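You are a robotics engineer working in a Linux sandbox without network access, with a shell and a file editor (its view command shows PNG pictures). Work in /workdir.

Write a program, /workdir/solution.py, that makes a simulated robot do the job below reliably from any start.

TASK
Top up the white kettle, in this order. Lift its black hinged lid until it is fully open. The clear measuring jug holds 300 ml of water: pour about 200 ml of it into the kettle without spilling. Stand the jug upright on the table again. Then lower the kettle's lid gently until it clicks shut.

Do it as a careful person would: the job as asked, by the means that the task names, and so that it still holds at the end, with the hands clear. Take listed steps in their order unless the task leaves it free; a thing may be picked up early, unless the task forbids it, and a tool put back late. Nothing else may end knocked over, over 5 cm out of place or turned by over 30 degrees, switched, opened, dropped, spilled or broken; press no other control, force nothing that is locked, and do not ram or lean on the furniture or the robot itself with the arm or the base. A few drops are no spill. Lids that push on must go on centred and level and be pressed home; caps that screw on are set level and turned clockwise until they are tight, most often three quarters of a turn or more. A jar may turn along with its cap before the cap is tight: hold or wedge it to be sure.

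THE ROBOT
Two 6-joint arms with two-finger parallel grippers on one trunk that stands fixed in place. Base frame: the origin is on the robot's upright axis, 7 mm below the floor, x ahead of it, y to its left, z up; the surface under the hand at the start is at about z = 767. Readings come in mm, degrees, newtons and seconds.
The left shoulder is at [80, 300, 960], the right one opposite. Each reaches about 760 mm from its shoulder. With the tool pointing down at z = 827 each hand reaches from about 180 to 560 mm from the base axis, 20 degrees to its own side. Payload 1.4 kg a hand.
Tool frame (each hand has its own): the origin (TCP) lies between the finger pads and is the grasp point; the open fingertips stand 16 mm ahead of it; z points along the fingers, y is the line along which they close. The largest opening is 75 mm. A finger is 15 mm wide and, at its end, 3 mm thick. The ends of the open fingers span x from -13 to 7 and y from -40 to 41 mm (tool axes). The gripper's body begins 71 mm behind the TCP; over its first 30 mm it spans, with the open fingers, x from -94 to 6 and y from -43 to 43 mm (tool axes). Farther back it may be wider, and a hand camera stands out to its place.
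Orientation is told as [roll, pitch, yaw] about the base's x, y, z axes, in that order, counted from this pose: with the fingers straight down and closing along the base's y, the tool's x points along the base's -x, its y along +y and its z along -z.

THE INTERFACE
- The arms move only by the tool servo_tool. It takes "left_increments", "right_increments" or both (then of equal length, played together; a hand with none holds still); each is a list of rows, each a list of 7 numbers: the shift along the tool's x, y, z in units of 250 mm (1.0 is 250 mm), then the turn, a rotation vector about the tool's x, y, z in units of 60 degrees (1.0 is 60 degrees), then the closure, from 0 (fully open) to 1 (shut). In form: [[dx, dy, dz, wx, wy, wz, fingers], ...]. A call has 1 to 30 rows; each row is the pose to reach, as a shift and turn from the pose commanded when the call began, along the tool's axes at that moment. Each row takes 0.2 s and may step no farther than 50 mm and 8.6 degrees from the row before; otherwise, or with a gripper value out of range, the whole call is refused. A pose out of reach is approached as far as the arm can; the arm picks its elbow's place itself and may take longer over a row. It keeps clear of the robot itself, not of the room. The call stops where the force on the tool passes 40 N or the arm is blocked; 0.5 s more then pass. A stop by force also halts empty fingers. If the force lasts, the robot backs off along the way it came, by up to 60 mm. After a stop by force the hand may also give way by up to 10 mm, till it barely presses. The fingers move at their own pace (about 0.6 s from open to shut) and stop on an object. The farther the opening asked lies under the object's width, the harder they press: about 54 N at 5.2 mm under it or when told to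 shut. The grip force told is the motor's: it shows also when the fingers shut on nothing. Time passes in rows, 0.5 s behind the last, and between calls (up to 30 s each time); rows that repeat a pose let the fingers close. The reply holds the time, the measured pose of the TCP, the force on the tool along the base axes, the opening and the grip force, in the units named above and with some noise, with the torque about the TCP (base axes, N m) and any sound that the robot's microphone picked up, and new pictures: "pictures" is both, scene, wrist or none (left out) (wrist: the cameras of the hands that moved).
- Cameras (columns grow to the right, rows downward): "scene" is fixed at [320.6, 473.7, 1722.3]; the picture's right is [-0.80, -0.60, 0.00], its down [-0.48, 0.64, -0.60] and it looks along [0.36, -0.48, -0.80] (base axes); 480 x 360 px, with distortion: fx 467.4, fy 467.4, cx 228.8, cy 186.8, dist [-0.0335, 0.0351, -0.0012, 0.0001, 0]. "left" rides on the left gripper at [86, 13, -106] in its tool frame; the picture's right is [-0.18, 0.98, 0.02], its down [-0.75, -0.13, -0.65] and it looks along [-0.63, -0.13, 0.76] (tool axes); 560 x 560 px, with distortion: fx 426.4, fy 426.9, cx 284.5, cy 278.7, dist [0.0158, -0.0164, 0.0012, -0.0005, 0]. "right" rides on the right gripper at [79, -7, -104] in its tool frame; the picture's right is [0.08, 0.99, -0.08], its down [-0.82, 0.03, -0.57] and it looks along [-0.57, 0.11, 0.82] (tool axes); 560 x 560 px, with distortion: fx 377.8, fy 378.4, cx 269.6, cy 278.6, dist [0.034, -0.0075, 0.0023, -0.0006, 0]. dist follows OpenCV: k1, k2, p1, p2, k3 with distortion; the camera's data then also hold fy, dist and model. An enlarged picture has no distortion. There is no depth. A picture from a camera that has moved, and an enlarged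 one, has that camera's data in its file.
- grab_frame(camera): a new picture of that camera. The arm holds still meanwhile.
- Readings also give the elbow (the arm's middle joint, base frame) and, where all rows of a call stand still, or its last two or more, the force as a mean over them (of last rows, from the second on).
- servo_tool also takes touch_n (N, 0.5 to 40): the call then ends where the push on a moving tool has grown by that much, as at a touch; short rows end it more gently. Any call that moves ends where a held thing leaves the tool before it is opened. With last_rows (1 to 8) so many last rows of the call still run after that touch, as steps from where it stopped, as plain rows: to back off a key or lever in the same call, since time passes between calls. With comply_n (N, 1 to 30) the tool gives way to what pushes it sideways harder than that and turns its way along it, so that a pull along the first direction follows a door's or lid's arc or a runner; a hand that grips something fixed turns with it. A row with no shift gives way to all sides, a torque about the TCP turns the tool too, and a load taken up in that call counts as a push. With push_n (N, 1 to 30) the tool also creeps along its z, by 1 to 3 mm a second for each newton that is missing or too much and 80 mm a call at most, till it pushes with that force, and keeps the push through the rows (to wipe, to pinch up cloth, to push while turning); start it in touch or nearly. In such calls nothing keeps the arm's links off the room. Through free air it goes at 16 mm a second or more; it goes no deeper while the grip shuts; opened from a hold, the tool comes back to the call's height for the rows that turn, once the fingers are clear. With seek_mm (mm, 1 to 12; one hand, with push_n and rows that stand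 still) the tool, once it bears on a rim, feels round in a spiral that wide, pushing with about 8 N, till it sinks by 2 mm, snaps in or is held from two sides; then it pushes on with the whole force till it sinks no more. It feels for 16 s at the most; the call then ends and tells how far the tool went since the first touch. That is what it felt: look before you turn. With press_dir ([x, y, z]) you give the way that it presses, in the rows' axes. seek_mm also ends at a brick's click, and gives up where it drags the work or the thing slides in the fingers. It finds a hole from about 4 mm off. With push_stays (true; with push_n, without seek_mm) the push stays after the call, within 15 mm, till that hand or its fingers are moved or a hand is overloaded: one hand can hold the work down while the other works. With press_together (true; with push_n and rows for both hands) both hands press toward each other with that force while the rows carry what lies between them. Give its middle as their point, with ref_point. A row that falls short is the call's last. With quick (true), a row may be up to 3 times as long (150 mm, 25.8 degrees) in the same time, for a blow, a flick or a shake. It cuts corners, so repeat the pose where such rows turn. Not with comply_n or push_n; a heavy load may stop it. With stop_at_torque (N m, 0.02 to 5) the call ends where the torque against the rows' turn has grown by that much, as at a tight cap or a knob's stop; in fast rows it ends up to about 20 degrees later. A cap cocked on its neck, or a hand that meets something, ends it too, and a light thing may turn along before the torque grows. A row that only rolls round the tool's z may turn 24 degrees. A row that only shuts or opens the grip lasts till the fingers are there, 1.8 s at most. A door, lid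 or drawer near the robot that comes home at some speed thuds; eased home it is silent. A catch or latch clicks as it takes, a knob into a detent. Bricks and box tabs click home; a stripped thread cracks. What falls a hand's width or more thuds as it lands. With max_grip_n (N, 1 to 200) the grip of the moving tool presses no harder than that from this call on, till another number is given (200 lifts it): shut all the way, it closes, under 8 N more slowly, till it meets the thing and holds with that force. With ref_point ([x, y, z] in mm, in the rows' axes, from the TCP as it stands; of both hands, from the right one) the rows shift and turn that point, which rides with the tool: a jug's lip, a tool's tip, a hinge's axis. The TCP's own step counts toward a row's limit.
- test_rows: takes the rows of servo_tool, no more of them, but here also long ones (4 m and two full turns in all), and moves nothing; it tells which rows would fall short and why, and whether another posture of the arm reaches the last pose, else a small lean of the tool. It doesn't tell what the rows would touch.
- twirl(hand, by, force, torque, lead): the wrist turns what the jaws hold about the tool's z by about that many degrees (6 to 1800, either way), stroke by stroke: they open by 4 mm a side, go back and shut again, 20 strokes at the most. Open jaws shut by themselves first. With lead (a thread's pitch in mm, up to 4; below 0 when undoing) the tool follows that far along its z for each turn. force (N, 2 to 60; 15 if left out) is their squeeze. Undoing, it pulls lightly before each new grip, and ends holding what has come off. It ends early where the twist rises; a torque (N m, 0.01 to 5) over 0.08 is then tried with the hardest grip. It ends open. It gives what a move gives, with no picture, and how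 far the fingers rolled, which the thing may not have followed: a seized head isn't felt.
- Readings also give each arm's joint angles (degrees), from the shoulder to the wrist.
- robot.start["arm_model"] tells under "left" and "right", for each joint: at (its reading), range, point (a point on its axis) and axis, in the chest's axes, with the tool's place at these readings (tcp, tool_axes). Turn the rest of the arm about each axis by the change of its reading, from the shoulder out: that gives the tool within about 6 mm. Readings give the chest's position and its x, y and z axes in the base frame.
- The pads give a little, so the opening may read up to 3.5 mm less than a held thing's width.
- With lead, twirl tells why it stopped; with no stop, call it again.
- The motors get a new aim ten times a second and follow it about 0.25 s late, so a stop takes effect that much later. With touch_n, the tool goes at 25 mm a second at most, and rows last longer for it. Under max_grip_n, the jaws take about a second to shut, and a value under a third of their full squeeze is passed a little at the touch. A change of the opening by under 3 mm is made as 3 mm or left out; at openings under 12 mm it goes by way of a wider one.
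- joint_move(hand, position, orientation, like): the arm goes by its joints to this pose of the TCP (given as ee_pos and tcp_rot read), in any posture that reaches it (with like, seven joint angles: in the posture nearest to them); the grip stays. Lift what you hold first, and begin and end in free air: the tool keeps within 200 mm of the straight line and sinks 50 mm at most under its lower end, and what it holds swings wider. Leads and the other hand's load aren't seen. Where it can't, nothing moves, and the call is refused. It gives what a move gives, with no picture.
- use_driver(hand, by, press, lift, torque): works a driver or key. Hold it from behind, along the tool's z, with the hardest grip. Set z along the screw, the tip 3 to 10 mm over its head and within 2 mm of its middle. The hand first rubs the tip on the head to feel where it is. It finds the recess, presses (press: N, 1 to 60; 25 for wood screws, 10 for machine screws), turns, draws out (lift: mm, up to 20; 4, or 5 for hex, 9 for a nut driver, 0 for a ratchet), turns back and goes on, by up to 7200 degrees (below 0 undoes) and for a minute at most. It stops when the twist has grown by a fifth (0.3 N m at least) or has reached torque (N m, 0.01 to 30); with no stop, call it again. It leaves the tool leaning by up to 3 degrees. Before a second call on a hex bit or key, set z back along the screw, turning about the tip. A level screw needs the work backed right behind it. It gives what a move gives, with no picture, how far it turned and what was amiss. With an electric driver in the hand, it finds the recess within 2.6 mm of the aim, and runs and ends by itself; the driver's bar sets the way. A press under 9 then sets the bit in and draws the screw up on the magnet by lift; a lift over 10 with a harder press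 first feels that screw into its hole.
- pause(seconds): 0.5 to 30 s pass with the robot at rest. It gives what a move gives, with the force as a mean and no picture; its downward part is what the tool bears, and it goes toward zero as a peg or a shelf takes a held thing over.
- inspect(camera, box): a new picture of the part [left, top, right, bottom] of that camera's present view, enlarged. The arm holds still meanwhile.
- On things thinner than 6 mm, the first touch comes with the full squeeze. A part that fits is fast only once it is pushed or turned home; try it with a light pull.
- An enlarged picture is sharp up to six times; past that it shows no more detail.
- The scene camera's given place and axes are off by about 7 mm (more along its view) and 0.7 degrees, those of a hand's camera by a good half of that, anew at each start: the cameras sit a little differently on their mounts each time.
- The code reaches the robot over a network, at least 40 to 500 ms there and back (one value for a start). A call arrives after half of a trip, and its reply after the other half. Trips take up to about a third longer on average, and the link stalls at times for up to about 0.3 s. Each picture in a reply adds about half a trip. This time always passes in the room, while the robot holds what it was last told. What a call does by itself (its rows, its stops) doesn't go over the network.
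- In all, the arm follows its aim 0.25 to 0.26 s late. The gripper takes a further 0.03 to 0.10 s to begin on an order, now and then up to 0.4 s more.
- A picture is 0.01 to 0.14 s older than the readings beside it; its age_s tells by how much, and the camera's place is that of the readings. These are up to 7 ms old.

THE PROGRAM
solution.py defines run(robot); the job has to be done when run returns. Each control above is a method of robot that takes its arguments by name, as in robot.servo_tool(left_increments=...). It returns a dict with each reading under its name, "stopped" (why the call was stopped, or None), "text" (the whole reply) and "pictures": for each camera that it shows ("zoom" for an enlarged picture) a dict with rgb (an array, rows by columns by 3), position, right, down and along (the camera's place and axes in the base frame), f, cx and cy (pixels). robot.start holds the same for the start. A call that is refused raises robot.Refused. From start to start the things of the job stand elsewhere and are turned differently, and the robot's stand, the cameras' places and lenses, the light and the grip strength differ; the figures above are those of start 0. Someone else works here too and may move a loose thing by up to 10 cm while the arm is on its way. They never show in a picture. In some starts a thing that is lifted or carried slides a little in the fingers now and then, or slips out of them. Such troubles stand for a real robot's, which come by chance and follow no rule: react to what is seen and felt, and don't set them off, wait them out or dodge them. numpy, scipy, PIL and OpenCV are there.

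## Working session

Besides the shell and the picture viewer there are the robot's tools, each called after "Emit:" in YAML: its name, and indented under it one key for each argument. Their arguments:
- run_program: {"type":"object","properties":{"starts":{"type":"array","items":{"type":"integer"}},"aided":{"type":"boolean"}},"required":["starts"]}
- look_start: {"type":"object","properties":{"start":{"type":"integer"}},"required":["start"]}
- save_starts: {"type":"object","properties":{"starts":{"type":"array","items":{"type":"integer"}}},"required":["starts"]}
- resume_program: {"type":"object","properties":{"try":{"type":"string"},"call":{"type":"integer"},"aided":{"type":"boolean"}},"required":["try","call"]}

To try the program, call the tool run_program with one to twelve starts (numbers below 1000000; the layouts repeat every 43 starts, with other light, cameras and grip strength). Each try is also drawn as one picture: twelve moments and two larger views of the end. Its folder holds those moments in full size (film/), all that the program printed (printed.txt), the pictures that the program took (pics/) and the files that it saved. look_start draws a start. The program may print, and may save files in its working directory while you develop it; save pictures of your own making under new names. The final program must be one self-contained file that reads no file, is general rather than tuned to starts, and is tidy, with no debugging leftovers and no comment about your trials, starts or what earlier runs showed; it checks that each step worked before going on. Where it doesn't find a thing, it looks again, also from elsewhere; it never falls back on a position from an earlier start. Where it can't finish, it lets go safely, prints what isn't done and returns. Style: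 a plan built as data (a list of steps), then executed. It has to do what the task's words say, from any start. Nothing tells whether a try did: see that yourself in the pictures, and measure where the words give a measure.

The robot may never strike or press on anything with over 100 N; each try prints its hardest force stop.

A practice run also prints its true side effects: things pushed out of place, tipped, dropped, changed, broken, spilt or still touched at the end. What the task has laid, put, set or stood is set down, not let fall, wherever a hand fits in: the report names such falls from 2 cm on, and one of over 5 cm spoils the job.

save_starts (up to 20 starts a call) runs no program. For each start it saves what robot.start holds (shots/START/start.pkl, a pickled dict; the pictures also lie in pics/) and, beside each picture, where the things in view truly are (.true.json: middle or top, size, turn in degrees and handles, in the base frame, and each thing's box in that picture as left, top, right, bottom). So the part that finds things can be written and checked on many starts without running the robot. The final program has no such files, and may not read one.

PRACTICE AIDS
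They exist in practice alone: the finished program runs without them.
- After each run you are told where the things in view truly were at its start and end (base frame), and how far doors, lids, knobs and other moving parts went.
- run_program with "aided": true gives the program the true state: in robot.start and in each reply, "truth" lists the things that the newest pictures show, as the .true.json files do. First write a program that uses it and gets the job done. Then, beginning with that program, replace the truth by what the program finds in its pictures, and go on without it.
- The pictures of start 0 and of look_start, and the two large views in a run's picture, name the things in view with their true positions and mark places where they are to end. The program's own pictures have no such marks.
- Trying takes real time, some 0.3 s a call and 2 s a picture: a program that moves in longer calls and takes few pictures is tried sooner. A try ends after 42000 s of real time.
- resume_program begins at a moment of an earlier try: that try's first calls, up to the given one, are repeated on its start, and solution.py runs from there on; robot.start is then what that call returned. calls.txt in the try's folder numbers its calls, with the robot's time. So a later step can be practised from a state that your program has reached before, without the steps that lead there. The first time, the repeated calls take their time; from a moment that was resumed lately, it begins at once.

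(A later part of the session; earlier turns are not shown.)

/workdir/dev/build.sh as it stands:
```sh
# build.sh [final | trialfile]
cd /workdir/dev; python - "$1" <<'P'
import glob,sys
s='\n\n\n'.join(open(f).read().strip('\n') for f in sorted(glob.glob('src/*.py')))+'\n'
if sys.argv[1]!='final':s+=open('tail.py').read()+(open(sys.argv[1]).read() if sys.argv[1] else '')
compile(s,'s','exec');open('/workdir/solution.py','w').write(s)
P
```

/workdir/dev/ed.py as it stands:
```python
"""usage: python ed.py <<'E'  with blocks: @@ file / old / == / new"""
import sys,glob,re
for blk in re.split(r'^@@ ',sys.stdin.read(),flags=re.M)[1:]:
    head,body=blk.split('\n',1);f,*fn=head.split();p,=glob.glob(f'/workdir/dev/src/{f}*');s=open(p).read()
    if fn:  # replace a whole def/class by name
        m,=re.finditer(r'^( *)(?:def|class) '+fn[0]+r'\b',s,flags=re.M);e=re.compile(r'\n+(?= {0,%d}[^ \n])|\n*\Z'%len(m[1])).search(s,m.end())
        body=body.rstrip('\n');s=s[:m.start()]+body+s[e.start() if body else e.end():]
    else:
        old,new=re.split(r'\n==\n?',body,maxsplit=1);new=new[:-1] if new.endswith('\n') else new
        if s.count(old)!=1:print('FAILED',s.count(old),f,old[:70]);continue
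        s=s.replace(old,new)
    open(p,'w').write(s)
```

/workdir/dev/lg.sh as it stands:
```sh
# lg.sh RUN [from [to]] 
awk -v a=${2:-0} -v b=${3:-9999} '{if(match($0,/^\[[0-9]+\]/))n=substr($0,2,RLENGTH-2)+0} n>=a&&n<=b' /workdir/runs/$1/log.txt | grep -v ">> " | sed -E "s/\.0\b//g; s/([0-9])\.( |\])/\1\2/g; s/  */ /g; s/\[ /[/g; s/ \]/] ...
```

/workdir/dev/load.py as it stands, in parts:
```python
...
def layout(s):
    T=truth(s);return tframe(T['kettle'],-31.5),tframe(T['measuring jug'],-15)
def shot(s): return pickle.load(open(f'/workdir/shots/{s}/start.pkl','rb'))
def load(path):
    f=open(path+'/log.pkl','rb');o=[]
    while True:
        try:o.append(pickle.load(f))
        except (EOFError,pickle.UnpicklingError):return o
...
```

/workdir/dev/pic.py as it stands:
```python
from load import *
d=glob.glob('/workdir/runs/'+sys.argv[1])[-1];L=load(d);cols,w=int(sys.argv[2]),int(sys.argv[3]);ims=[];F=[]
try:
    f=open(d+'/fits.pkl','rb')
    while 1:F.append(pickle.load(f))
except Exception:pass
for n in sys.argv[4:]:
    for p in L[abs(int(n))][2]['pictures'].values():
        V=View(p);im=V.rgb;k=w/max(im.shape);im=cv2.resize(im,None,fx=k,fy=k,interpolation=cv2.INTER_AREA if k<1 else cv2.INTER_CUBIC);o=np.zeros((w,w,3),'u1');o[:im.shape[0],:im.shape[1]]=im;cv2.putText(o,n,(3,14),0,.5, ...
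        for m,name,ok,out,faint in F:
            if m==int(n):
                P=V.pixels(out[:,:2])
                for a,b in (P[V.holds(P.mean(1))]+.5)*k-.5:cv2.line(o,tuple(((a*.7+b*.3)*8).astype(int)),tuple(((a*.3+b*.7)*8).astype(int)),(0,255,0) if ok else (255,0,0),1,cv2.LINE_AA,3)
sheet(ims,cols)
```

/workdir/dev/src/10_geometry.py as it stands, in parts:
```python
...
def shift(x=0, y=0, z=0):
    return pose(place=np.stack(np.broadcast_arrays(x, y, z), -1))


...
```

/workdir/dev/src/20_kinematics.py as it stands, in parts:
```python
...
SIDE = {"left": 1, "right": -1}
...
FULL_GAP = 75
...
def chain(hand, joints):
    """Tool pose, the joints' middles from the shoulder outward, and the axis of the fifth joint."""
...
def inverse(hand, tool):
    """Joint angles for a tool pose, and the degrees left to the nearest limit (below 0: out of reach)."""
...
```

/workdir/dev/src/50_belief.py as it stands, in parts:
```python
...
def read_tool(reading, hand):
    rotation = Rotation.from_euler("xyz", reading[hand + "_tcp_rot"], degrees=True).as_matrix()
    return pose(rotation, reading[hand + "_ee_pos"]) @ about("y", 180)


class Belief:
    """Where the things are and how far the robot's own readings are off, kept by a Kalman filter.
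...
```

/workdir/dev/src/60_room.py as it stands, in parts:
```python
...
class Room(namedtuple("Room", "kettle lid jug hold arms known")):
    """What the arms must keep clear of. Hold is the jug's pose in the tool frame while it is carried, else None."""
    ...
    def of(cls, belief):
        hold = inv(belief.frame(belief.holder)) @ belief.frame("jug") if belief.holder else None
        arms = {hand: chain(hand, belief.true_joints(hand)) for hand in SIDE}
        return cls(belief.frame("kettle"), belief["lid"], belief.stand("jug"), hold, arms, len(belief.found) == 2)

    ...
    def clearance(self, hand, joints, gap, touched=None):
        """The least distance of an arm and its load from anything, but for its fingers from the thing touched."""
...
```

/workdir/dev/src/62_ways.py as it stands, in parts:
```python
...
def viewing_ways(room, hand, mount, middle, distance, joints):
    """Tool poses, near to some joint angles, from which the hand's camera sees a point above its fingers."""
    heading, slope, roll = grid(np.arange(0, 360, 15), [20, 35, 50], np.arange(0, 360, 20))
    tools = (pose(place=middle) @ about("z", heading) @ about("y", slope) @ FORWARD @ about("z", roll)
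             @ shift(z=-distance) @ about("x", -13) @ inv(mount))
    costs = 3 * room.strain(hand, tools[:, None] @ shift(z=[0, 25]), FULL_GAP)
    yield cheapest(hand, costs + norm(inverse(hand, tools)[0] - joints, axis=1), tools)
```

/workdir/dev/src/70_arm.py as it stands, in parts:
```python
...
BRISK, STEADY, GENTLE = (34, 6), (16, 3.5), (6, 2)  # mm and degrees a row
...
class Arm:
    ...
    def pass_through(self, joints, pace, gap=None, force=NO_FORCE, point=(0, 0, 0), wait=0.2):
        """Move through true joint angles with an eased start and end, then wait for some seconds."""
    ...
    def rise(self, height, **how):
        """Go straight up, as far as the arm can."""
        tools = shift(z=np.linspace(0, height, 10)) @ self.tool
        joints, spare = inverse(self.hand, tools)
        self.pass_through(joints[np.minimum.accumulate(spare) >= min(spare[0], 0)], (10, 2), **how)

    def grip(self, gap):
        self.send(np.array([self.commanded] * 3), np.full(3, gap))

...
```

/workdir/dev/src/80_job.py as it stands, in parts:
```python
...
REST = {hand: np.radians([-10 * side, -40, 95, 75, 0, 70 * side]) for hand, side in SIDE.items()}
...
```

Emit:
run_program:
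  starts: [7,21,9,15,24,34]
  aided: true

```text
start 7: the program ran to its end; ended at 366 s after 212 calls; force stops 0; side effects: jug tipped; spilled 297 ml or g; kettle was pushed out of place; something was spilt; picture: runs/029_start7/film.png
truly, at the start (base frame, mm): kettle lid middle [621.0, 300.0, 949.0], turned to -0.0 degrees (shut 0.0, open 82.0); measuring jug middle [766.0, -74.0, 823.0], turned 33.0 degrees; kettle middle [593.0, 299.0, 848.0], turned -177.0 degrees; kettle switch middle [565.0, 395.0, 773.0], turned to -0.0 degrees (shut 0.0, open 14.0); microfibre cloth middle [604.0, -391.0, 753.0], its own corners [[427.0, -235.0, 754.0], [450.0, -558.0, 756.0], [772.0, -541.0, 754.0], [749.0, -219.0, 754.0]], 100% lying open
truly, at the end (base frame, mm): kettle lid middle [632.0, 358.0, 1007.0], turned to 81.9 degrees (shut 0.0, open 82.0); measuring jug middle [710.0, -38.0, 799.0], turned -7.0 degrees; kettle middle [631.0, 336.0, 848.0], turned 87.0 degrees; tea table top top [707.0, -422.0, 751.0], turned 4.0 degrees
truly, parts that move: kettle lid turns from 0 (shut) to 82 (open) degrees: -0 at the start, -0 to 82 on the way, 81.9 at the end; kettle switch turns from 0 (shut) to 14 (open) degrees: -0 at the start, -0 to -0 on the way, 0 at the end; spray bottle trigger turns from 0 (shut) to 20 (open) degrees: -0 at the start, -0 to -0 on the way, -0 at the end
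pour, and stand the jug: the right arm stopped: stopped in row 7 (right hand): the held thing left the tool; the commanded pose is now the measured one
pour, and stand the jug: the right arm stopped: stopped in row 9 (right hand): the held thing left the tool; the commanded pose is now the measured one
pour, and stand the jug: the jug is nowhere to be seen
pour, and stand the jug: the jug is nowhere to be seen
Not done: pour, and stand the jug; lower the lid; click the lid shut; leave the kettle turned as it was; take the hands clear

start 21: the program ran to its end; ended at 315 s after 130 calls; force stops 0; side effects: kettle tipped; kettle was pushed out of place; picture: runs/029_start21/film.png
truly, at the start (base frame, mm): kettle lid middle [449.0, 166.0, 962.0], turned to -0.0 degrees (shut 0.0, open 82.0); measuring jug middle [724.0, 14.0, 836.0], turned 61.0 degrees; kettle middle [454.0, 139.0, 861.0], turned -78.0 degrees; kettle switch middle [365.0, 96.0, 785.0], turned to 0.0 degrees (shut 0.0, open 14.0); microfibre cloth middle [634.0, -423.0, 766.0], its own corners [[462.0, -261.0, 767.0], [474.0, -585.0, 768.0], [797.0, -579.0, 766.0], [785.0, -255.0, 766.0]], 100% lying open; kettle base middle [791.0, 386.0, 775.0], turned -103.0 degrees
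truly, at the end (base frame, mm): kettle lid middle [461.0, 187.0, 961.0], turned to -0.0 degrees (shut 0.0, open 82.0); measuring jug middle [724.0, 14.0, 836.0], turned 61.0 degrees; kettle middle [457.0, 231.0, 866.0], turned -81.0 degrees; tea table top top [735.0, -458.0, 763.0], turned 3.0 degrees; kettle switch middle [359.0, 249.0, 790.0], turned to -0.0 degrees (shut 0.0, open 14.0)
truly, parts that move: kettle lid turns from 0 (shut) to 82 (open) degrees: -0 at the start, -0 to -0 on the way, -0 at the end; kettle switch turns from 0 (shut) to 14 (open) degrees: 0 at the start, 0 to 0 on the way, -0 at the end
find the kettle and the jug: no arm reaches a place to look from
find the kettle and the jug: no arm reaches a place to look from
find the kettle and the jug: no arm reaches a place to look from
find the kettle and the jug: no arm reaches a place to look from
Not done: find the kettle and the jug; lift the lid; pour, and stand the jug; lower the lid; click the lid shut; leave the kettle turned as it was; take the hands clear

start 9: the program ran to its end; ended at 364 s after 175 calls; force stops 0; side effects: none; picture: runs/029_start9/film.png
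truly, at the start (base frame, mm): kettle lid middle [588.0, 167.0, 960.0], turned to -0.0 degrees (shut 0.0, open 82.0); measuring jug middle [722.0, -94.0, 834.0], turned -99.0 degrees; kettle middle [571.0, 189.0, 860.0], turned 130.0 degrees; tea table top top [725.0, -501.0, 762.0], turned 4.0 degrees; kettle switch middle [630.0, 269.0, 784.0], turned to -0.0 degrees (shut 0.0, open 14.0); microfibre cloth middle [624.0, -468.0, 765.0], its own corners [[448.0, -309.0, 765.0], [466.0, -632.0, 767.0], [789.0, -621.0, 765.0], [771.0, -298.0, 765.0]], 100% lying open
truly, at the end (base frame, mm): kettle lid middle [588.0, 172.0, 960.0], turned to -0.0 degrees (shut 0.0, open 82.0); measuring jug middle [601.0, -21.0, 834.0], turned -86.0 degrees; kettle middle [571.0, 194.0, 860.0], turned 128.0 degrees; tea table top top [725.0, -501.0, 762.0], turned 4.0 degrees
truly, parts that move: kettle lid turns from 0 (shut) to 82 (open) degrees: -0 at the start, -0 to 82 on the way, -0 at the end; kettle switch turns from 0 (shut) to 14 (open) degrees: -0 at the start, -0 to -0 on the way, 0 at the end; spray bottle trigger turns from 0 (shut) to 20 (open) degrees: -0 at the start, -0 to -0 on the way, -0 at the end
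Done: poured 214 of 282 ml.

start 15: the program ran to its end; ended at 333 s after 149 calls; force stops 0; side effects: none; picture: runs/029_start15/film.png
truly, at the start (base frame, mm): kettle lid middle [607.0, 101.0, 963.0], turned to -0.0 degrees (shut 0.0, open 82.0); measuring jug middle [573.0, -225.0, 837.0], turned -12.0 degrees; kettle middle [593.0, 126.0, 863.0], turned 120.0 degrees; tea table top top [633.0, -562.0, 765.0], turned -5.0 degrees; microfibre cloth middle [538.0, -514.0, 768.0], its own corners [[387.0, -332.0, 768.0], [358.0, -654.0, 770.0], [679.0, -689.0, 768.0], [708.0, -367.0, 768.0]], 100% lying open; kettle switch middle [664.0, 195.0, 787.0], turned to -0.0 degrees (shut 0.0, open 14.0)
truly, at the end (base frame, mm): kettle lid middle [607.0, 103.0, 963.0], turned to -0.0 degrees (shut 0.0, open 82.0); measuring jug middle [574.0, -231.0, 837.0], turned -34.0 degrees; kettle middle [593.0, 128.0, 863.0], turned 121.0 degrees; tea table top top [633.0, -562.0, 765.0], turned -5.0 degrees
truly, parts that move: kettle lid turns from 0 (shut) to 82 (open) degrees: -0 at the start, -0 to 82 on the way, -0 at the end; kettle switch turns from 0 (shut) to 14 (open) degrees: -0 at the start, -0 to -0 on the way, 0 at the end; spray bottle trigger turns from 0 (shut) to 20 (open) degrees: -0 at the start, -0 to -0 on the way, -0 at the end
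Done: poured 207 of 303 ml.

start 24: the program ran to its end; ended at 364 s after 175 calls; force stops 0; side effects: none; picture: runs/029_start24/film.png
truly, at the start (base frame, mm): kettle lid middle [618.0, 84.0, 953.0], turned to -0.0 degrees (shut 0.0, open 82.0); measuring jug middle [607.0, -145.0, 827.0], turned 124.0 degrees; kettle middle [592.0, 94.0, 852.0], turned 160.0 degrees; kettle switch middle [603.0, 193.0, 777.0], turned to -0.0 degrees (shut 0.0, open 14.0); microfibre cloth middle [644.0, -506.0, 757.0], its own corners [[479.0, -336.0, 758.0], [476.0, -659.0, 760.0], [799.0, -669.0, 758.0], [802.0, -345.0, 758.0]], 100% lying open
truly, at the end (base frame, mm): kettle lid middle [620.0, 94.0, 953.0], turned to -0.0 degrees (shut 0.0, open 82.0); measuring jug middle [516.0, -94.0, 827.0], turned -136.0 degrees; kettle middle [594.0, 105.0, 852.0], turned 158.0 degrees
truly, parts that move: kettle lid turns from 0 (shut) to 82 (open) degrees: -0 at the start, -0 to 82 on the way, -0 at the end; kettle switch turns from 0 (shut) to 14 (open) degrees: -0 at the start, -0 to -0 on the way, 0 at the end; spray bottle trigger turns from 0 (shut) to 20 (open) degrees: -0 at the start, -0 to -0 on the way, -0 at the end
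Done: poured 219 of 281 ml.

start 34: the program ran to its end; ended at 307 s after 138 calls; force stops 0; side effects: none; picture: runs/029_start34/film.png
truly, at the start (base frame, mm): kettle lid middle [626.0, 274.0, 964.0], turned to -0.0 degrees (shut 0.0, open 82.0); measuring jug middle [504.0, 20.0, 838.0], turned -46.0 degrees; kettle middle [598.0, 271.0, 863.0], turned -174.0 degrees; kettle switch middle [563.0, 365.0, 787.0], turned to -0.0 degrees (shut 0.0, open 14.0); microfibre cloth middle [617.0, -451.0, 768.0], its own corners [[455.0, -280.0, 769.0], [448.0, -603.0, 770.0], [771.0, -616.0, 768.0], [777.0, -292.0, 768.0]], 100% lying open
truly, at the end (base frame, mm): kettle lid middle [630.0, 270.0, 964.0], turned to -0.0 degrees (shut 0.0, open 82.0); measuring jug middle [508.0, 21.0, 838.0], turned -44.0 degrees; kettle middle [602.0, 265.0, 863.0], turned -169.0 degrees
truly, parts that move: kettle lid turns from 0 (shut) to 82 (open) degrees: -0 at the start, -0 to 82 on the way, -0 at the end; kettle switch turns from 0 (shut) to 14 (open) degrees: -0 at the start, -0 to -0 on the way, 0 at the end; spray bottle trigger turns from 0 (shut) to 20 (open) degrees: -0 at the start, -0 to -0 on the way, -0 at the end
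Done: poured 219 of 290 ml.
```

```bash
cd /workdir/dev && W=130 bash lg.sh 029_start21 0 45; W=130 bash lg.sh 029_start7 14 30;  W=130 bash lg.sh 029_start7 40 110 | grep -vE "scene"; python - <<'E'
from load import *
L=load('/workdir/runs/029_start21');print([(n,k[:4],a.get('camera','')[:1]) for n,(k,a,r) in enumerate(L[:45]) if k!='inspect'])
E
```

```text
1 l [255 308 1186] [-1.2 -.6 .4] [.5 -.4 .1 -.1 -.8 .2] g75 lid -0
2 r [255 -308 1186] [-2.7 -1.3 .8] [0 -.7 .2 .1 -.3 -.1] g75 lid -0
2 << raise_arms cpu0 k [452 262 718] -81 40 m [717 1 763] 61 lid 0 tab 762
8 l [356 259 1164] [.6 -1.9 -.3] [-.4 .2 0 -.2 .2 -.5] g75 lid -0
19 l [255 308 1186] [-2.5 -1.4 -1.2] [-1.1 -.7 .6 0 .7 -.5] g75 lid -0
20 r [393 -318 1171] [-.4 .6 -1.2] [-.1 .1 0 .3 .5 -.4] g75 lid -0
30 !! find_things Setback('no arm reaches a place to look from')
30 << find_things cpu54 k [452 262 718] -81 40 m [717 1 763] 61 lid 0 tab 762
31 r [393 -317 1170] [.4 .2 -1] [-.1 .6 -.6 .7 .3 -.1] g75 lid -0
33 r [393 -317 1204] [.9 -.4 -1.3] [-.3 .2 0 0 .5 -.4] g75 lid -0
34 r [255 -308 1186] [-2.3 -1.8 -.2] [-.8 -.5 .2 .2 .5 -.6] g75 lid -0
40 l [356 259 1164] [1.5 -1.5 -.6] [-.1 .2 .1 -.4 .1 -.2] g75 lid -0
14 K scene ok .63/157 .63/158 [-.1 .6 .5 -.4 -.3 .3 0] -> [625.5 292.6 182.3] -.4
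15 K left ok .61/126 .62/127 [6.5 .6 -8.7 .9 -.4 -.3 .3] -> [621.3 296 182.5] -.3
16 l [630 293 1003] [0 .2 -.1] [0 0 .1 -.1 -.1 .3] g54.2 lid -0
17 K scene ok .57/116 .58/119 [0 .7 .9 -.5 -.3 .2 .1] -> [621.5 295.8 182.5] -.3
18 K left ok .31/37 .39/48 [-.6 -5.6 2.4 0 .9 .2 .3] -> [619.9 296.6 182.7] -.3
19 l [629 294 967] [1.6 .9 -.3] [0 .4 -.5 -.1 .4 .1] g54.2 lid -0
22 l [618 287 967] [-.2 3.7 1.1] [.1 -.7 .7 -.6 1.1 -.9] g22.7 lid -0
23 l [617 291 968] [.3 1.3 .7] [.1 -.2 .2 -.4 0 -.3] g22.7 lid -0
25 l [617 292 1008] [-.2 1.7 -.2] [.1 -.2 .3 -.2 .3 -.3] g54.7 lid -0
26 l [436 442 995] [-2.6 -2.5 -1.6] [-.1 -.2 .7 .2 .1 -.3] g72.7 lid -0
27 K scene ok .64/152 .64/152 [4.3 -2.8 -.9 .3 -.5 2.8 0] -> [623 299.8 85.5] -.3
28 K left ok .53/128 .53/129 [2.4 -.5 1.7 -.2 .3 .3 .4] -> [622.7 300.9 85.6] -.2
28 << turn_K cpu7 k [628 304 751] 86 m [753 -82 751] 33 lid 0 tab 749.8
28 WAY the lid .7 left [-40, 1, 45]
29 l [488 270 1088] [.2 -.1 .7] [-.1 -.1 0 0 .2 -.5] g72.7 lid -0
30 K scene ok .64/150 .63/150 [.1 -.2 -1.1 .2 -.5 0 .1] -> [622.8 300.8 85.6] -.2
40 l [610 264 975] [1.7 -4.5 11.4] [-.4 -.8 -.5 -1.2 .2 -.5] g72.5 lid 2.9
41 l [611 282 1013] [3.5 -12.1 -3.3] [-1 .6 -.1 -1.3 -.5 -.3] g72.7 lid 14.2
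42 l [617 365 1064] [5.7 -5.8 14.4] [-.7 -.5 -.7 -2 .5 .1] g60.5 lid 82
43 l [619 299 1093] [0 -.3 1.6] [0 0 -.3 .2 -.1 -.3] g60.6 lid 81.9
43 << lift_lid cpu2 k [629 305 751] 87 m [753 -82 751] 33 lid 81.9 tab 749.8
44 l [478 248 1074] [0 -1.8 -2.6] [-.2 .3 .2 0 0 .2] g73.6 lid 81.9
45 K left ok .59/158 .61/163 [-2.1 -1 -1.6 .3 .6 .5 .5] -> [623.4 299.3 86.3] 82.4
47 l [255 308 1186] [-3.2 -1.3 -1.1] [-.7 -.7 .4 .2 .2 -.4] g73.6 lid 81.9
48 WAY the jug 10.8 right [[(115, 70, -1)], array([538., 30., -27])]
49 r [658 -90 921] [.3 -1 2.1] [-.1 -.3 .2 -.2 0 -.1] g75 lid 81.9
51 jug right ok .29/59 .30/61 [23.5 -1.2 23.9 -2.2 -3.7 .9 1] -> [746.5 -86.4 32.9] 40.8
52 r [669 -123 924] [2.6 1.2 5.2] [0 0 -.6 -.3 -.1 .2] g75 lid 81.9
54 jug right ok .37/76 .33/69 [5.1 -1 5.1 -1 -.7 -.2 -.3] -> [746.1 -85.9 32.8] 40.6
55 r [668 -123 924] [1.7 1 3.9] [.1 .1 -.8 .1 -.3 0] g75 lid 81.9
57 jug right ok .36/76 .35/74 [.5 -.5 .5 -.2 -.3 -.1 -.2] -> [746 -86 32.8] 40.5
58 r [704 -46 932] [1.1 -.3 4.1] [0 -.5 .5 -.7 -.1 0] g40.7 lid 81.9
60 jug right NO .18/10 .09/-11 [1.5 -.6 3.2 0 -.6 0 0] -> [746 -86 32.8] 40.4
61 r [704 -46 890] [-.3 -.2 -.4] [0 -.4 1.1 -1 -.2 .2] g40.7 lid 81.9
63 r [706 -50 932] [.1 -3.8 -8.6] [-.3 0 1.7 -1.2 .2 -.6] g6.7 TILT .4 2
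64 jug right ok .32/21 .33/22 [1.1 2 0 2 -1.4 -3.8 0] -> [.9 -1.1 .8 1.7 -1.4 -3.8] tilt 1.8
66 EXTRA {'stopped in row 7 (right hand)': 'the held thing left the tool; the commanded pose is now the measured one'}
66 !! bring_jug Setback('the right arm stopped: stopped in row 7 (right hand): the held thing left the tool; the commanded pose is
66 << bring_jug cpu6 k [629 305 751] 87 m [716 -48 751] 33 lid 81.9 tab 750.8
67 r [680 15 988] [.2 -.2 -.1] [-.1 .1 -.1 0 .1 0] g0 lid 81.9
69 r [680 15 1033] [2.5 -4.4 1.7] [-.5 .2 -.6 .2 .6 -.2] g40 lid 81.9
70 r [255 -308 1186] [-2.2 -4.5 .8] [-1.2 -.3 -.1 .4 0 -.8] g72.9 lid 81.9
74 << find_things cpu5 k [629 305 751] 87 m [716 -48 751] 33 lid 81.9 tab 750.9
74 << recover cpu5 k [629 305 751] 87 m [716 -48 751] 33 lid 81.9 tab 750.9
75 r [631 -89 924] [.6 1.7 2.4] [.1 .1 -.6 .3 0 .2] g72.9 lid 81.9
76 jug right ok .40/81 .39/81 [.5 5 1.6 -.1 -.5 -.2 5.7] -> [708 -51.6 32.1] 40
78 r [255 -308 1186] [-1.5 0 .1] [-.8 -.5 .2 -.1 1 -.3] g72.9 lid 81.9
79 WAY the jug 7.3 right [[(115, 65, -1)], array([497., 63., -28])]
80 r [619 -55 922] [.8 .1 1.9] [0 0 -.4 .2 -.2 0] g72.9 lid 81.9
82 jug right ok .31/65 .34/71 [-1 .6 -.3 -.2 -.3 .1 .7] -> [708.1 -52.3 32.1] 40.4
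83 r [630 -89 924] [.9 2.6 4.8] [.2 -.4 0 -.5 .1 .2] g72.9 lid 81.9
85 jug right ok .39/81 .39/83 [.3 2.5 1 -.1 -.3 -.2 -.1] -> [707.9 -52.3 32.1] 40.3
86 r [668 -11 928] [.3 -.6 2] [0 -.3 .3 -.3 -.1 -.1] g39.8 lid 81.9
88 jug right NO .31/16 .36/23 [.9 -5.7 1.9 -.5 -.2 -.8 0] -> [707.9 -52.4 32.1] 40.3
89 r [668 -11 886] [.1 .5 1.2] [-.1 .1 -.4 .2 .3 .4] g39.8 lid 81.9
91 r [670 -12 929] [.8 -2.8 -9.7] [-.2 .9 -.2 .2 0 -.5] g6.9 TILT .8 2
92 jug right ok .29/20 .27/19 [2.3 2.8 -.7 1.8 -1.5 -2.3 0] -> [.8 -.5 .4 1.6 -1.5 -2.3] tilt 1.5
94 EXTRA {'stopped in row 9 (right hand)': 'the held thing left the tool; the commanded pose is now the measured one'}
94 !! bring_jug Setback('the right arm stopped: stopped in row 9 (right hand): the held thing left the tool; the commanded pose is
94 << bring_jug cpu5 k [629 305 751] 87 m [638 -37 718] -8 87 lid 81.9 tab 750.9
95 r [637 62 986] [0 -.1 .1] [0 0 0 0 -.1 0] g0 lid 81.9
97 r [637 62 1031] [-.6 .6 2] [.1 -.2 .2 -.2 -.1 0] g40 lid 81.9
98 r [255 -308 1186] [-3.6 .8 -1.5] [1.5 -1 .8 -.1 -1.4 1.4] g72.9 lid 81.9
106 l [301 304 1089] [.6 -2.9 .4] [-.9 .3 -.3 0 .5 -1.2] g73.6 lid 81.9
[(0, 'star', ''), (1, 'serv', ''), (2, 'serv', ''), (3, 'grab', 's'), (8, 'serv', ''), (9, 'grab', 'l'), (14, 'grab', 's'), (19, 'serv', ''), (20, 'serv', ''), (21, 'grab', 'r'), (26, 'grab', 's'), (31, 'serv', ''), (32, 'serv', ''), (33, 'serv', ''), (34, 'serv', ''), (35, 'grab', 's'), (40, 'serv', ''), (41, 'grab', 'l')]
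```

View /workdir/runs/029_start21/film.png

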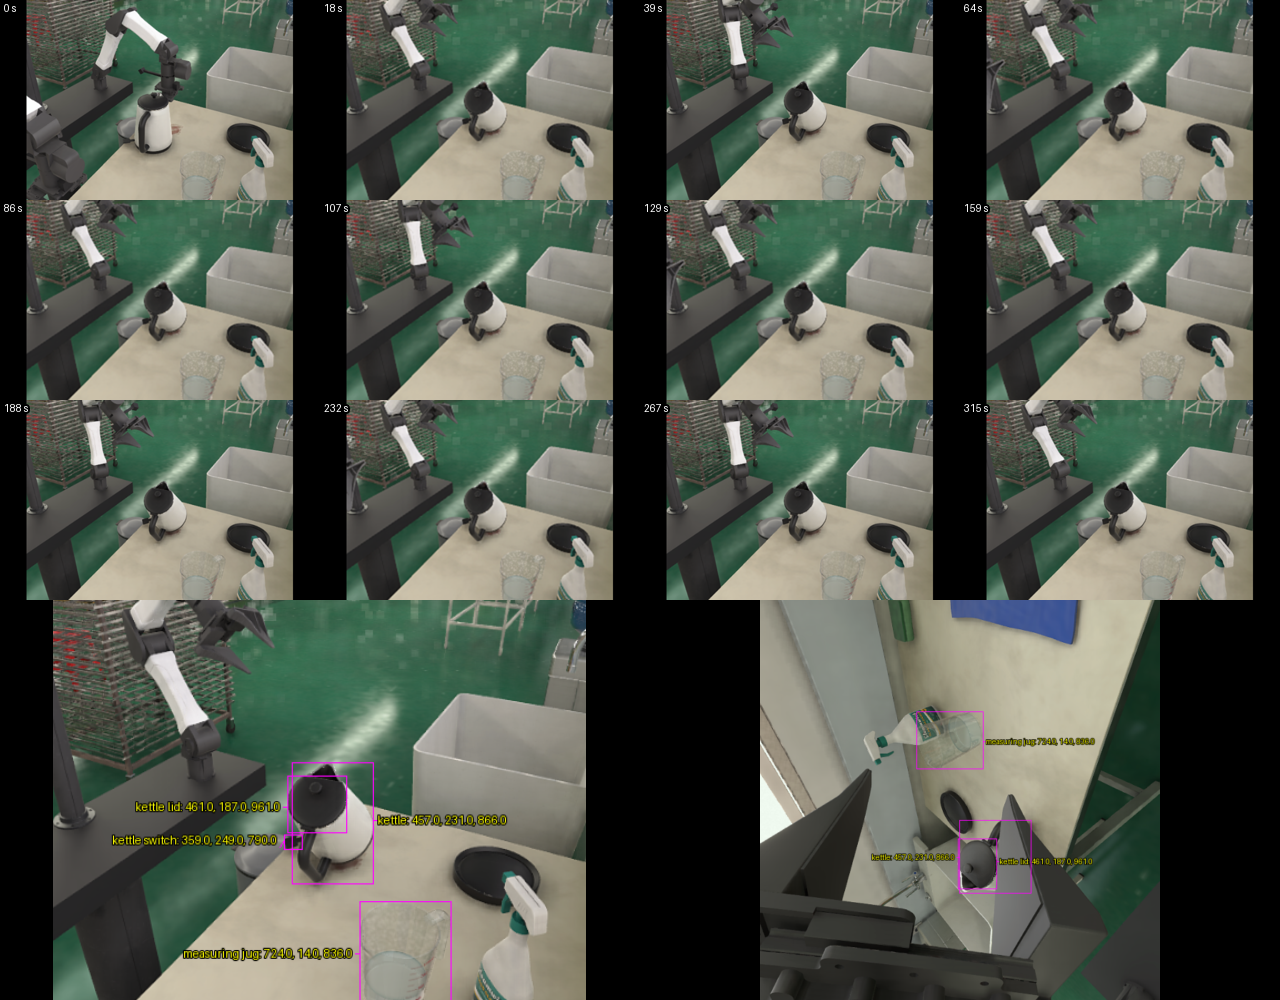

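```bash
cd /workdir/dev && python ed.py <<'E'
@@ 80 raise_arms
    def raise_arms(self):
        """Go straight up at first, with the fingers together so that they hook nothing."""
        for hand, arm in self.arms.items():
            arm.grip(15)
            arm.rise(110)
            arm.pass_through([arm.joints - np.radians([0, 25, 0, 0, 0, 0]), REST[hand]], BRISK, FULL_GAP)
E
cat > t15.py <<'E'
from load import *
o=[]
for s in range(43):
    K,J=layout(s);S=shot(s);R=Room(K,0,J,None,{h:chain(h,REST[h]) for h in SIDE},True)
    for h in SIDE:
        q,sp=inverse(h,shift(z=np.linspace(0,110,12))@read_tool(S,h));q2=q[-1]-np.radians([0,25,0,0,0,0]);q=np.vstack([q,np.linspace(q[-1],q2,8),np.linspace(q2,REST[h],8)]);c=R.clearance(h,q,15)
        if c.min()<15:print(s,h,'%.0f'%sp.min(),c[:14].round().astype(int))
B=Belief(S);R=Room.of(B)._replace(arms=R.arms)
for h in SIDE:
    print(h,[(x,y) for x in(400,500,600,720) for y in(-450,-300,-150,0,150,300) if min(w.cost for w in viewing_ways(R,h,B.mounts[h],(x,y,832),560,REST[h]))<4])
E
python t15.py
```

```text
0 right 4 [-17 -17 -17 -17 -17 -17 -17 -17 -17 -14  -4   6   6  20]
1 right 4 [-23 -18 -18 -18 -18 -18 -18 -18 -12  -4  -3   7   7  21]
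2 right 4 [10 10 10 10 10 10 10 10 10 10 10 10 10 30]
3 right 4 [-14 -14 -13 -13 -13 -13 -13 -13 -13 -10   0  10  10  24]
4 right 4 [-30 -20 -16 -16 -16 -16 -16 -16 -16 -11 -10   0   0  23]
5 right 4 [-22 -17 -17 -17 -17 -17 -17 -17 -12 -11  -1   9   9  23]
6 right 4 [-36 -27 -17 -17 -17 -17 -17 -17 -17 -15  -6  -6  -6  19]
7 left 4 [10 16 23 31 40 40 40 40 40 40 40 40 40 40]
7 right 4 [-17 -17 -17 -17 -17 -17 -17 -17  -9   1  11  18  18  25]
9 right 4 [-16 -16 -16 -16 -16 -16 -16 -16 -16 -10   0   9   9  24]
10 left 4 [-9 -9 -8 -8 -8 -8 -8 -8 -8 -4  6 16 16 30]
11 left 2 [-29 -19 -14 -14 -14 -14 -14 -14 -14  -9  -8   2   2  26]
12 right 3 [-30 -20 -15 -15 -15 -15 -15 -15 -15  -9  -9   0   0  24]
13 right 4 [-17 -17 -17 -17 -17 -17 -17 -17  -8   2  12  15  15  23]
14 left 9 [11 12 16 22 29 38 38 38 38 38 38 38 38 37]
14 right 4 [-32 -22 -17 -17 -17 -17 -17 -17 -17 -12 -12  -2  -2  23]
16 right 4 [-17 -17 -16 -16 -16 -16 -16 -16 -16 -10   0  10  10  24]
18 left 4 [14 20 27 36 40 40 40 40 40 40 40 40 40 40]
18 right 4 [-4 -4 -4 -4 -4 -4 -4 -4 -4 -4 -2  8  8 31]
20 right 4 [-21 -17 -17 -17 -17 -17 -17 -17 -12 -10   0  10  10  23]
21 left 4 [-2  3 10 18 27 36 39 40 40 40 40 40 40 40]
21 right 4 [-32 -22 -16 -16 -16 -16 -16 -16 -16 -11 -11  -2  -2  23]
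22 right 4 [12 12 12 12 12 12 12 12 12 12 12 12 12 34]
23 left 4 [-8 -8 -8 -8 -8 -8 -8 -8 -8  1 11 21 21 35]
24 right 4 [ 5  5  5  5  5  5  5  5  5  5  7 17 17 40]
25 left 4 [ 8  8  8  8  8  8  8  8  8  8  8 13 13 35]
26 left 4 [ 9 12 18 25 33 40 40 40 40 40 40 40 40 40]
26 right 4 [ 1  1  1  1  1  1  1  1  1  1  7 17 17 39]
27 right 4 [10 10 10 10 10 10 10 10 10 10 10 10 10 27]
28 right 4 [-30 -20 -17 -17 -17 -17 -17 -17 -17 -12 -10   0   0  23]
29 left -19 [14 19 25 32 35 37 39 39 37 36 36 38 38 43]
29 right 4 [-21 -17 -17 -17 -17 -17 -17 -17 -12 -10   0  10  10  22]
31 right 4 [-39 -29 -19 -16 -16 -16 -16 -16 -16 -16 -11  -8  -8  16]
33 right 4 [-15 -15 -15 -15 -15 -15 -15 -15 -15 -12  -2   8   8  21]
34 left 4 [12 17 22 27 34 40 40 40 40 40 40 40 40 40]
34 right 4 [-35 -25 -16 -16 -16 -16 -16 -16 -16 -13 -11  -4  -4  21]
35 left 4 [-38 -28 -18 -16 -16 -16 -16 -16 -16 -16 -11  -7  -7  18]
36 left 3 [10 10 10 10 10 10 10 10 10 10 10 10 10 29]
37 right 4 [-2 -2 -2 -2 -2 -2 -2 -2 -2 -2  1 11 11 33]
38 right 4 [ 5  5  5  5  5  5  5  5  5  5  5  7  7 29]
39 right 4 [ 3  3  3  3  3  3  3  3  3  3 10 20 20 40]
40 right 4 [-31 -21 -16 -16 -16 -16 -16 -16 -16 -10  -9   0   0  24]
41 right 4 [ 2  2  2  2  2  2  2  2  2  2  9 19 19 40]
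42 right 3 [-38 -28 -18 -14 -14 -14 -14 -14 -14 -14  -9  -7  -7  18]
left []
right []
```

```bash
cd /workdir/dev && cat > t15.py <<'E'
from load import *
B=Belief(shot(3));R=Room.of(B)._replace(arms={h:chain(h,REST[h]) for h in SIDE})
for x in(400,500,600,720):print(x,np.array([min(w.cost for w in viewing_ways(R,'right',B.mounts['right'],(x,y,832),560,REST['right'])) for y in(-550,-450,-300,-150,0,150,300)]))
E
python t15.py; python - <<'E'
from load import *
P=np.array([[*layout(s)[0][:2,3],*layout(s)[1][:2,3]] for s in range(43)]);print(P.min(0),P.max(0));print(P[P[:,3]<-300].round())
E
```

```text
400 [inf inf inf inf inf 9.1 6.5]
500 [18.6  inf  inf  inf 13.1  6.2  8.5]
600 [ 6.7  8.4 10.4  8.5  6.2  6.8  inf]
720 [ 6.5  6.4  6.5  6.3  7.4 13.4  inf]
[ 428.2 -270.8  271.4 -603.6] [695.3 309.4 753.4  30.8]
[[ 428. -114.  271. -476.]
 [ 661. -271.  500. -604.]]
```

```bash
cd /workdir/dev && python ed.py <<'E'
@@ 80
(("left", 600, 150), ("right", 600, -150), ("right", 480, -480), ("left", 720, 0)):
==
(("left", 500, -150), ("right", 500, 150), ("right", 720, -150), ("right", 600, -550)):
E
bash build.sh; python pic.py 029_start7 4 300 64 65 92 93
```

```text
(no output)
```

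View /workdir/dev/a.png

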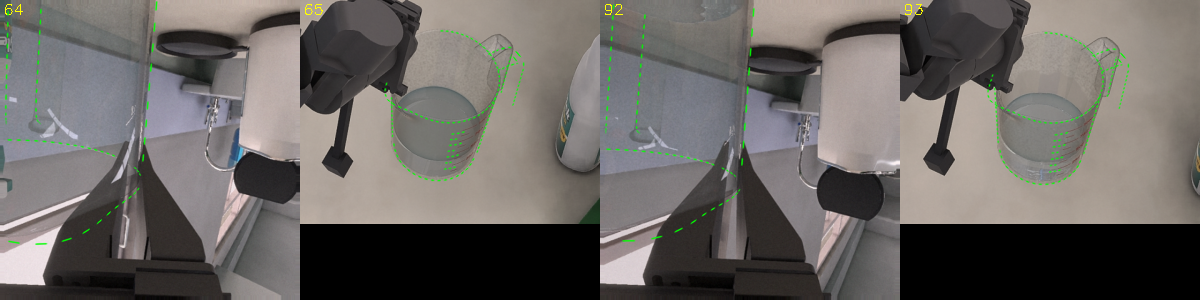

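Emit:
run_program:
  starts: [21,50,29,14,17,18]
  aided: true

```text
start 21: the program ran to its end; ended at 339 s after 166 calls; force stops 0; side effects: none; picture: runs/030_start21/film.png
truly, at the start (base frame, mm): kettle lid middle [449.0, 166.0, 962.0], turned to -0.0 degrees (shut 0.0, open 82.0); measuring jug middle [724.0, 14.0, 836.0], turned 61.0 degrees; kettle middle [454.0, 139.0, 861.0], turned -78.0 degrees; kettle switch middle [365.0, 96.0, 785.0], turned to 0.0 degrees (shut 0.0, open 14.0); microfibre cloth middle [634.0, -423.0, 766.0], its own corners [[462.0, -261.0, 767.0], [474.0, -585.0, 768.0], [797.0, -579.0, 766.0], [785.0, -255.0, 766.0]], 100% lying open; kettle base middle [791.0, 386.0, 775.0], turned -103.0 degrees
truly, at the end (base frame, mm): kettle lid middle [448.0, 163.0, 962.0], turned to -0.0 degrees (shut 0.0, open 82.0); measuring jug middle [632.0, 73.0, 836.0], turned 90.0 degrees; kettle middle [454.0, 135.0, 861.0], turned -76.0 degrees; tea table top top [735.0, -458.0, 763.0], turned 3.0 degrees
truly, parts that move: kettle lid turns from 0 (shut) to 82 (open) degrees: -0 at the start, -0 to 82 on the way, -0 at the end; kettle switch turns from 0 (shut) to 14 (open) degrees: 0 at the start, 0 to 0 on the way, 0 at the end; spray bottle trigger turns from 0 (shut) to 20 (open) degrees: -0 at the start, -0 to -0 on the way, -0 at the end
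Done: poured 203 of 291 ml.

start 50: the program ran to its end; ended at 449 s after 236 calls; force stops 0; side effects: none; picture: runs/030_start50/film.png
truly, at the start (base frame, mm): kettle lid middle [621.0, 300.0, 949.0], turned to -0.0 degrees (shut 0.0, open 82.0); measuring jug middle [766.0, -74.0, 823.0], turned 33.0 degrees; kettle middle [593.0, 299.0, 848.0], turned -177.0 degrees; tea table top top [707.0, -422.0, 751.0], turned 4.0 degrees; kettle switch middle [565.0, 395.0, 773.0], turned to -0.0 degrees (shut 0.0, open 14.0); microfibre cloth middle [604.0, -391.0, 753.0], its own corners [[427.0, -235.0, 754.0], [450.0, -558.0, 756.0], [772.0, -541.0, 754.0], [749.0, -219.0, 754.0]], 100% lying open
truly, at the end (base frame, mm): kettle lid middle [631.0, 304.0, 949.0], turned to -0.0 degrees (shut 0.0, open 82.0); measuring jug middle [580.0, 39.0, 823.0], turned -71.0 degrees; kettle middle [603.0, 305.0, 848.0], turned 180.0 degrees; tea table top top [707.0, -422.0, 751.0], turned 4.0 degrees
truly, parts that move: kettle lid turns from 0 (shut) to 82 (open) degrees: -0 at the start, -0 to 82 on the way, -0 at the end; kettle switch turns from 0 (shut) to 14 (open) degrees: -0 at the start, -0 to -0 on the way, 0 at the end; spray bottle trigger turns from 0 (shut) to 20 (open) degrees: -0 at the start, -0 to -0 on the way, -0 at the end
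pour, and stand the jug: the right arm stopped: stopped in row 14 (right hand): the held thing left the tool; the commanded pose is now the measured one
Done: poured 207 of 283 ml.

start 29: the program ran to its end; ended at 287 s after 141 calls; force stops 0; side effects: none; picture: runs/030_start29/film.png
truly, at the start (base frame, mm): kettle lid middle [435.0, 202.0, 951.0], turned to -0.0 degrees (shut 0.0, open 82.0); measuring jug middle [636.0, -74.0, 825.0], turned -6.0 degrees; kettle middle [457.0, 185.0, 850.0], turned -38.0 degrees; tea table top top [686.0, -447.0, 752.0], turned 1.0 degrees; kettle switch middle [417.0, 94.0, 774.0], turned to -0.0 degrees (shut 0.0, open 14.0); microfibre cloth middle [586.0, -410.0, 755.0], its own corners [[417.0, -244.0, 756.0], [422.0, -567.0, 757.0], [745.0, -569.0, 755.0], [740.0, -246.0, 755.0]], 100% lying open; kettle base middle [778.0, 387.0, 764.0], turned -103.0 degrees; spray bottle trigger middle [819.0, 24.0, 994.0], turned to -0.0 degrees (shut 0.0, open 20.0); spray bottle middle [816.0, -15.0, 897.0], turned -94.0 degrees
truly, at the end (base frame, mm): kettle lid middle [435.0, 201.0, 951.0], turned to -0.0 degrees (shut 0.0, open 82.0); measuring jug middle [593.0, -20.0, 825.0], turned 61.0 degrees; kettle middle [457.0, 184.0, 850.0], turned -37.0 degrees; tea table top top [686.0, -447.0, 752.0], turned 1.0 degrees
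truly, parts that move: kettle lid turns from 0 (shut) to 82 (open) degrees: -0 at the start, -0 to 82 on the way, -0 at the end; kettle switch turns from 0 (shut) to 14 (open) degrees: -0 at the start, -0 to -0 on the way, 0 at the end; spray bottle trigger turns from 0 (shut) to 20 (open) degrees: -0 at the start, -0 to -0 on the way, -0 at the end
Done: poured 183 of 284 ml.

start 14: the program ran to its end; ended at 479 s after 211 calls; force stops 0; side effects: none; picture: runs/030_start14/film.png
truly, at the start (base frame, mm): kettle lid middle [446.0, 187.0, 962.0], turned to -0.0 degrees (shut 0.0, open 82.0); measuring jug middle [537.0, -107.0, 835.0], turned -5.0 degrees; kettle middle [439.0, 160.0, 861.0], turned -104.0 degrees; tea table top top [738.0, -468.0, 763.0], turned 7.0 degrees; kettle switch middle [339.0, 161.0, 785.0], turned to -0.0 degrees (shut 0.0, open 14.0); microfibre cloth middle [635.0, -441.0, 766.0], its own corners [[452.0, -291.0, 767.0], [487.0, -613.0, 768.0], [808.0, -585.0, 766.0], [773.0, -263.0, 766.0]], 100% lying open; kettle base middle [624.0, 324.0, 774.0], turned -102.0 degrees
truly, at the end (base frame, mm): kettle lid middle [446.0, 184.0, 962.0], turned to -0.0 degrees (shut 0.0, open 82.0); measuring jug middle [510.0, -79.0, 835.0], turned 9.0 degrees; kettle middle [439.0, 157.0, 861.0], turned -105.0 degrees; tea table top top [738.0, -468.0, 763.0], turned 7.0 degrees; kettle switch middle [339.0, 159.0, 785.0], turned to 0.0 degrees (shut 0.0, open 14.0)
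truly, parts that move: kettle lid turns from 0 (shut) to 82 (open) degrees: -0 at the start, -0 to 82 on the way, -0 at the end; kettle switch turns from 0 (shut) to 14 (open) degrees: -0 at the start, -0 to -0 on the way, 0 at the end; spray bottle trigger turns from 0 (shut) to 20 (open) degrees: -0 at the start, -0 to -0 on the way, -0 at the end
pour, and stand the jug: the left arm stopped: stopped in row 10 (left hand): the held thing left the tool; the commanded pose is now the measured one
pour, and stand the jug: the check doesn't hold yet
Done: poured 190 of 299 ml.

start 17: the program ran to its end; ended at 296 s after 137 calls; force stops 0; side effects: none; picture: runs/030_start17/film.png
truly, at the start (base frame, mm): kettle lid middle [547.0, 223.0, 952.0], turned to -0.0 degrees (shut 0.0, open 82.0); measuring jug middle [567.0, -193.0, 825.0], turned 155.0 degrees; kettle middle [542.0, 251.0, 851.0], turned 101.0 degrees; tea table top top [664.0, -558.0, 753.0], turned -2.0 degrees; microfibre cloth middle [566.0, -515.0, 756.0], its own corners [[407.0, -340.0, 757.0], [394.0, -663.0, 758.0], [716.0, -683.0, 756.0], [730.0, -360.0, 756.0]], 100% lying open; kettle switch middle [632.0, 292.0, 775.0], turned to -0.0 degrees (shut 0.0, open 14.0)
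truly, at the end (base frame, mm): kettle lid middle [549.0, 224.0, 952.0], turned to -0.0 degrees (shut 0.0, open 82.0); measuring jug middle [538.0, -149.0, 825.0], turned 154.0 degrees; kettle middle [544.0, 251.0, 851.0], turned 102.0 degrees; tea table top top [664.0, -558.0, 753.0], turned -2.0 degrees
truly, parts that move: kettle lid turns from 0 (shut) to 82 (open) degrees: -0 at the start, -0 to 82 on the way, -0 at the end; kettle switch turns from 0 (shut) to 14 (open) degrees: -0 at the start, -0 to -0 on the way, 0 at the end; spray bottle trigger turns from 0 (shut) to 20 (open) degrees: -0 at the start, -0 to -0 on the way, -0 at the end
Done: poured 233 of 289 ml.

start 18: the program ran to its end; ended at 289 s after 141 calls; force stops 0; side effects: none; picture: runs/030_start18/film.png
truly, at the start (base frame, mm): kettle lid middle [524.0, 116.0, 963.0], turned to -0.0 degrees (shut 0.0, open 82.0); measuring jug middle [547.0, -170.0, 837.0], turned -164.0 degrees; kettle middle [514.0, 142.0, 862.0], turned 111.0 degrees; kettle switch middle [595.0, 200.0, 786.0], turned to 0.0 degrees (shut 0.0, open 14.0); kettle base middle [764.0, 209.0, 776.0], turned -77.0 degrees; microfibre cloth middle [724.0, -558.0, 767.0], its own corners [[548.0, -400.0, 768.0], [568.0, -723.0, 769.0], [890.0, -710.0, 767.0], [871.0, -387.0, 767.0]], 100% lying open
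truly, at the end (base frame, mm): kettle lid middle [525.0, 117.0, 963.0], turned to -0.0 degrees (shut 0.0, open 82.0); measuring jug middle [577.0, -188.0, 837.0], turned -96.0 degrees; kettle middle [515.0, 143.0, 862.0], turned 112.0 degrees; tea table top top [826.0, -591.0, 764.0], turned 4.0 degrees
truly, parts that move: kettle lid turns from 0 (shut) to 82 (open) degrees: -0 at the start, -0 to 82 on the way, -0 at the end; kettle switch turns from 0 (shut) to 14 (open) degrees: 0 at the start, 0 to 0 on the way, 0 at the end; spray bottle trigger turns from 0 (shut) to 20 (open) degrees: -0 at the start, -0 to -0 on the way, -0 at the end
Done: poured 227 of 286 ml.
```

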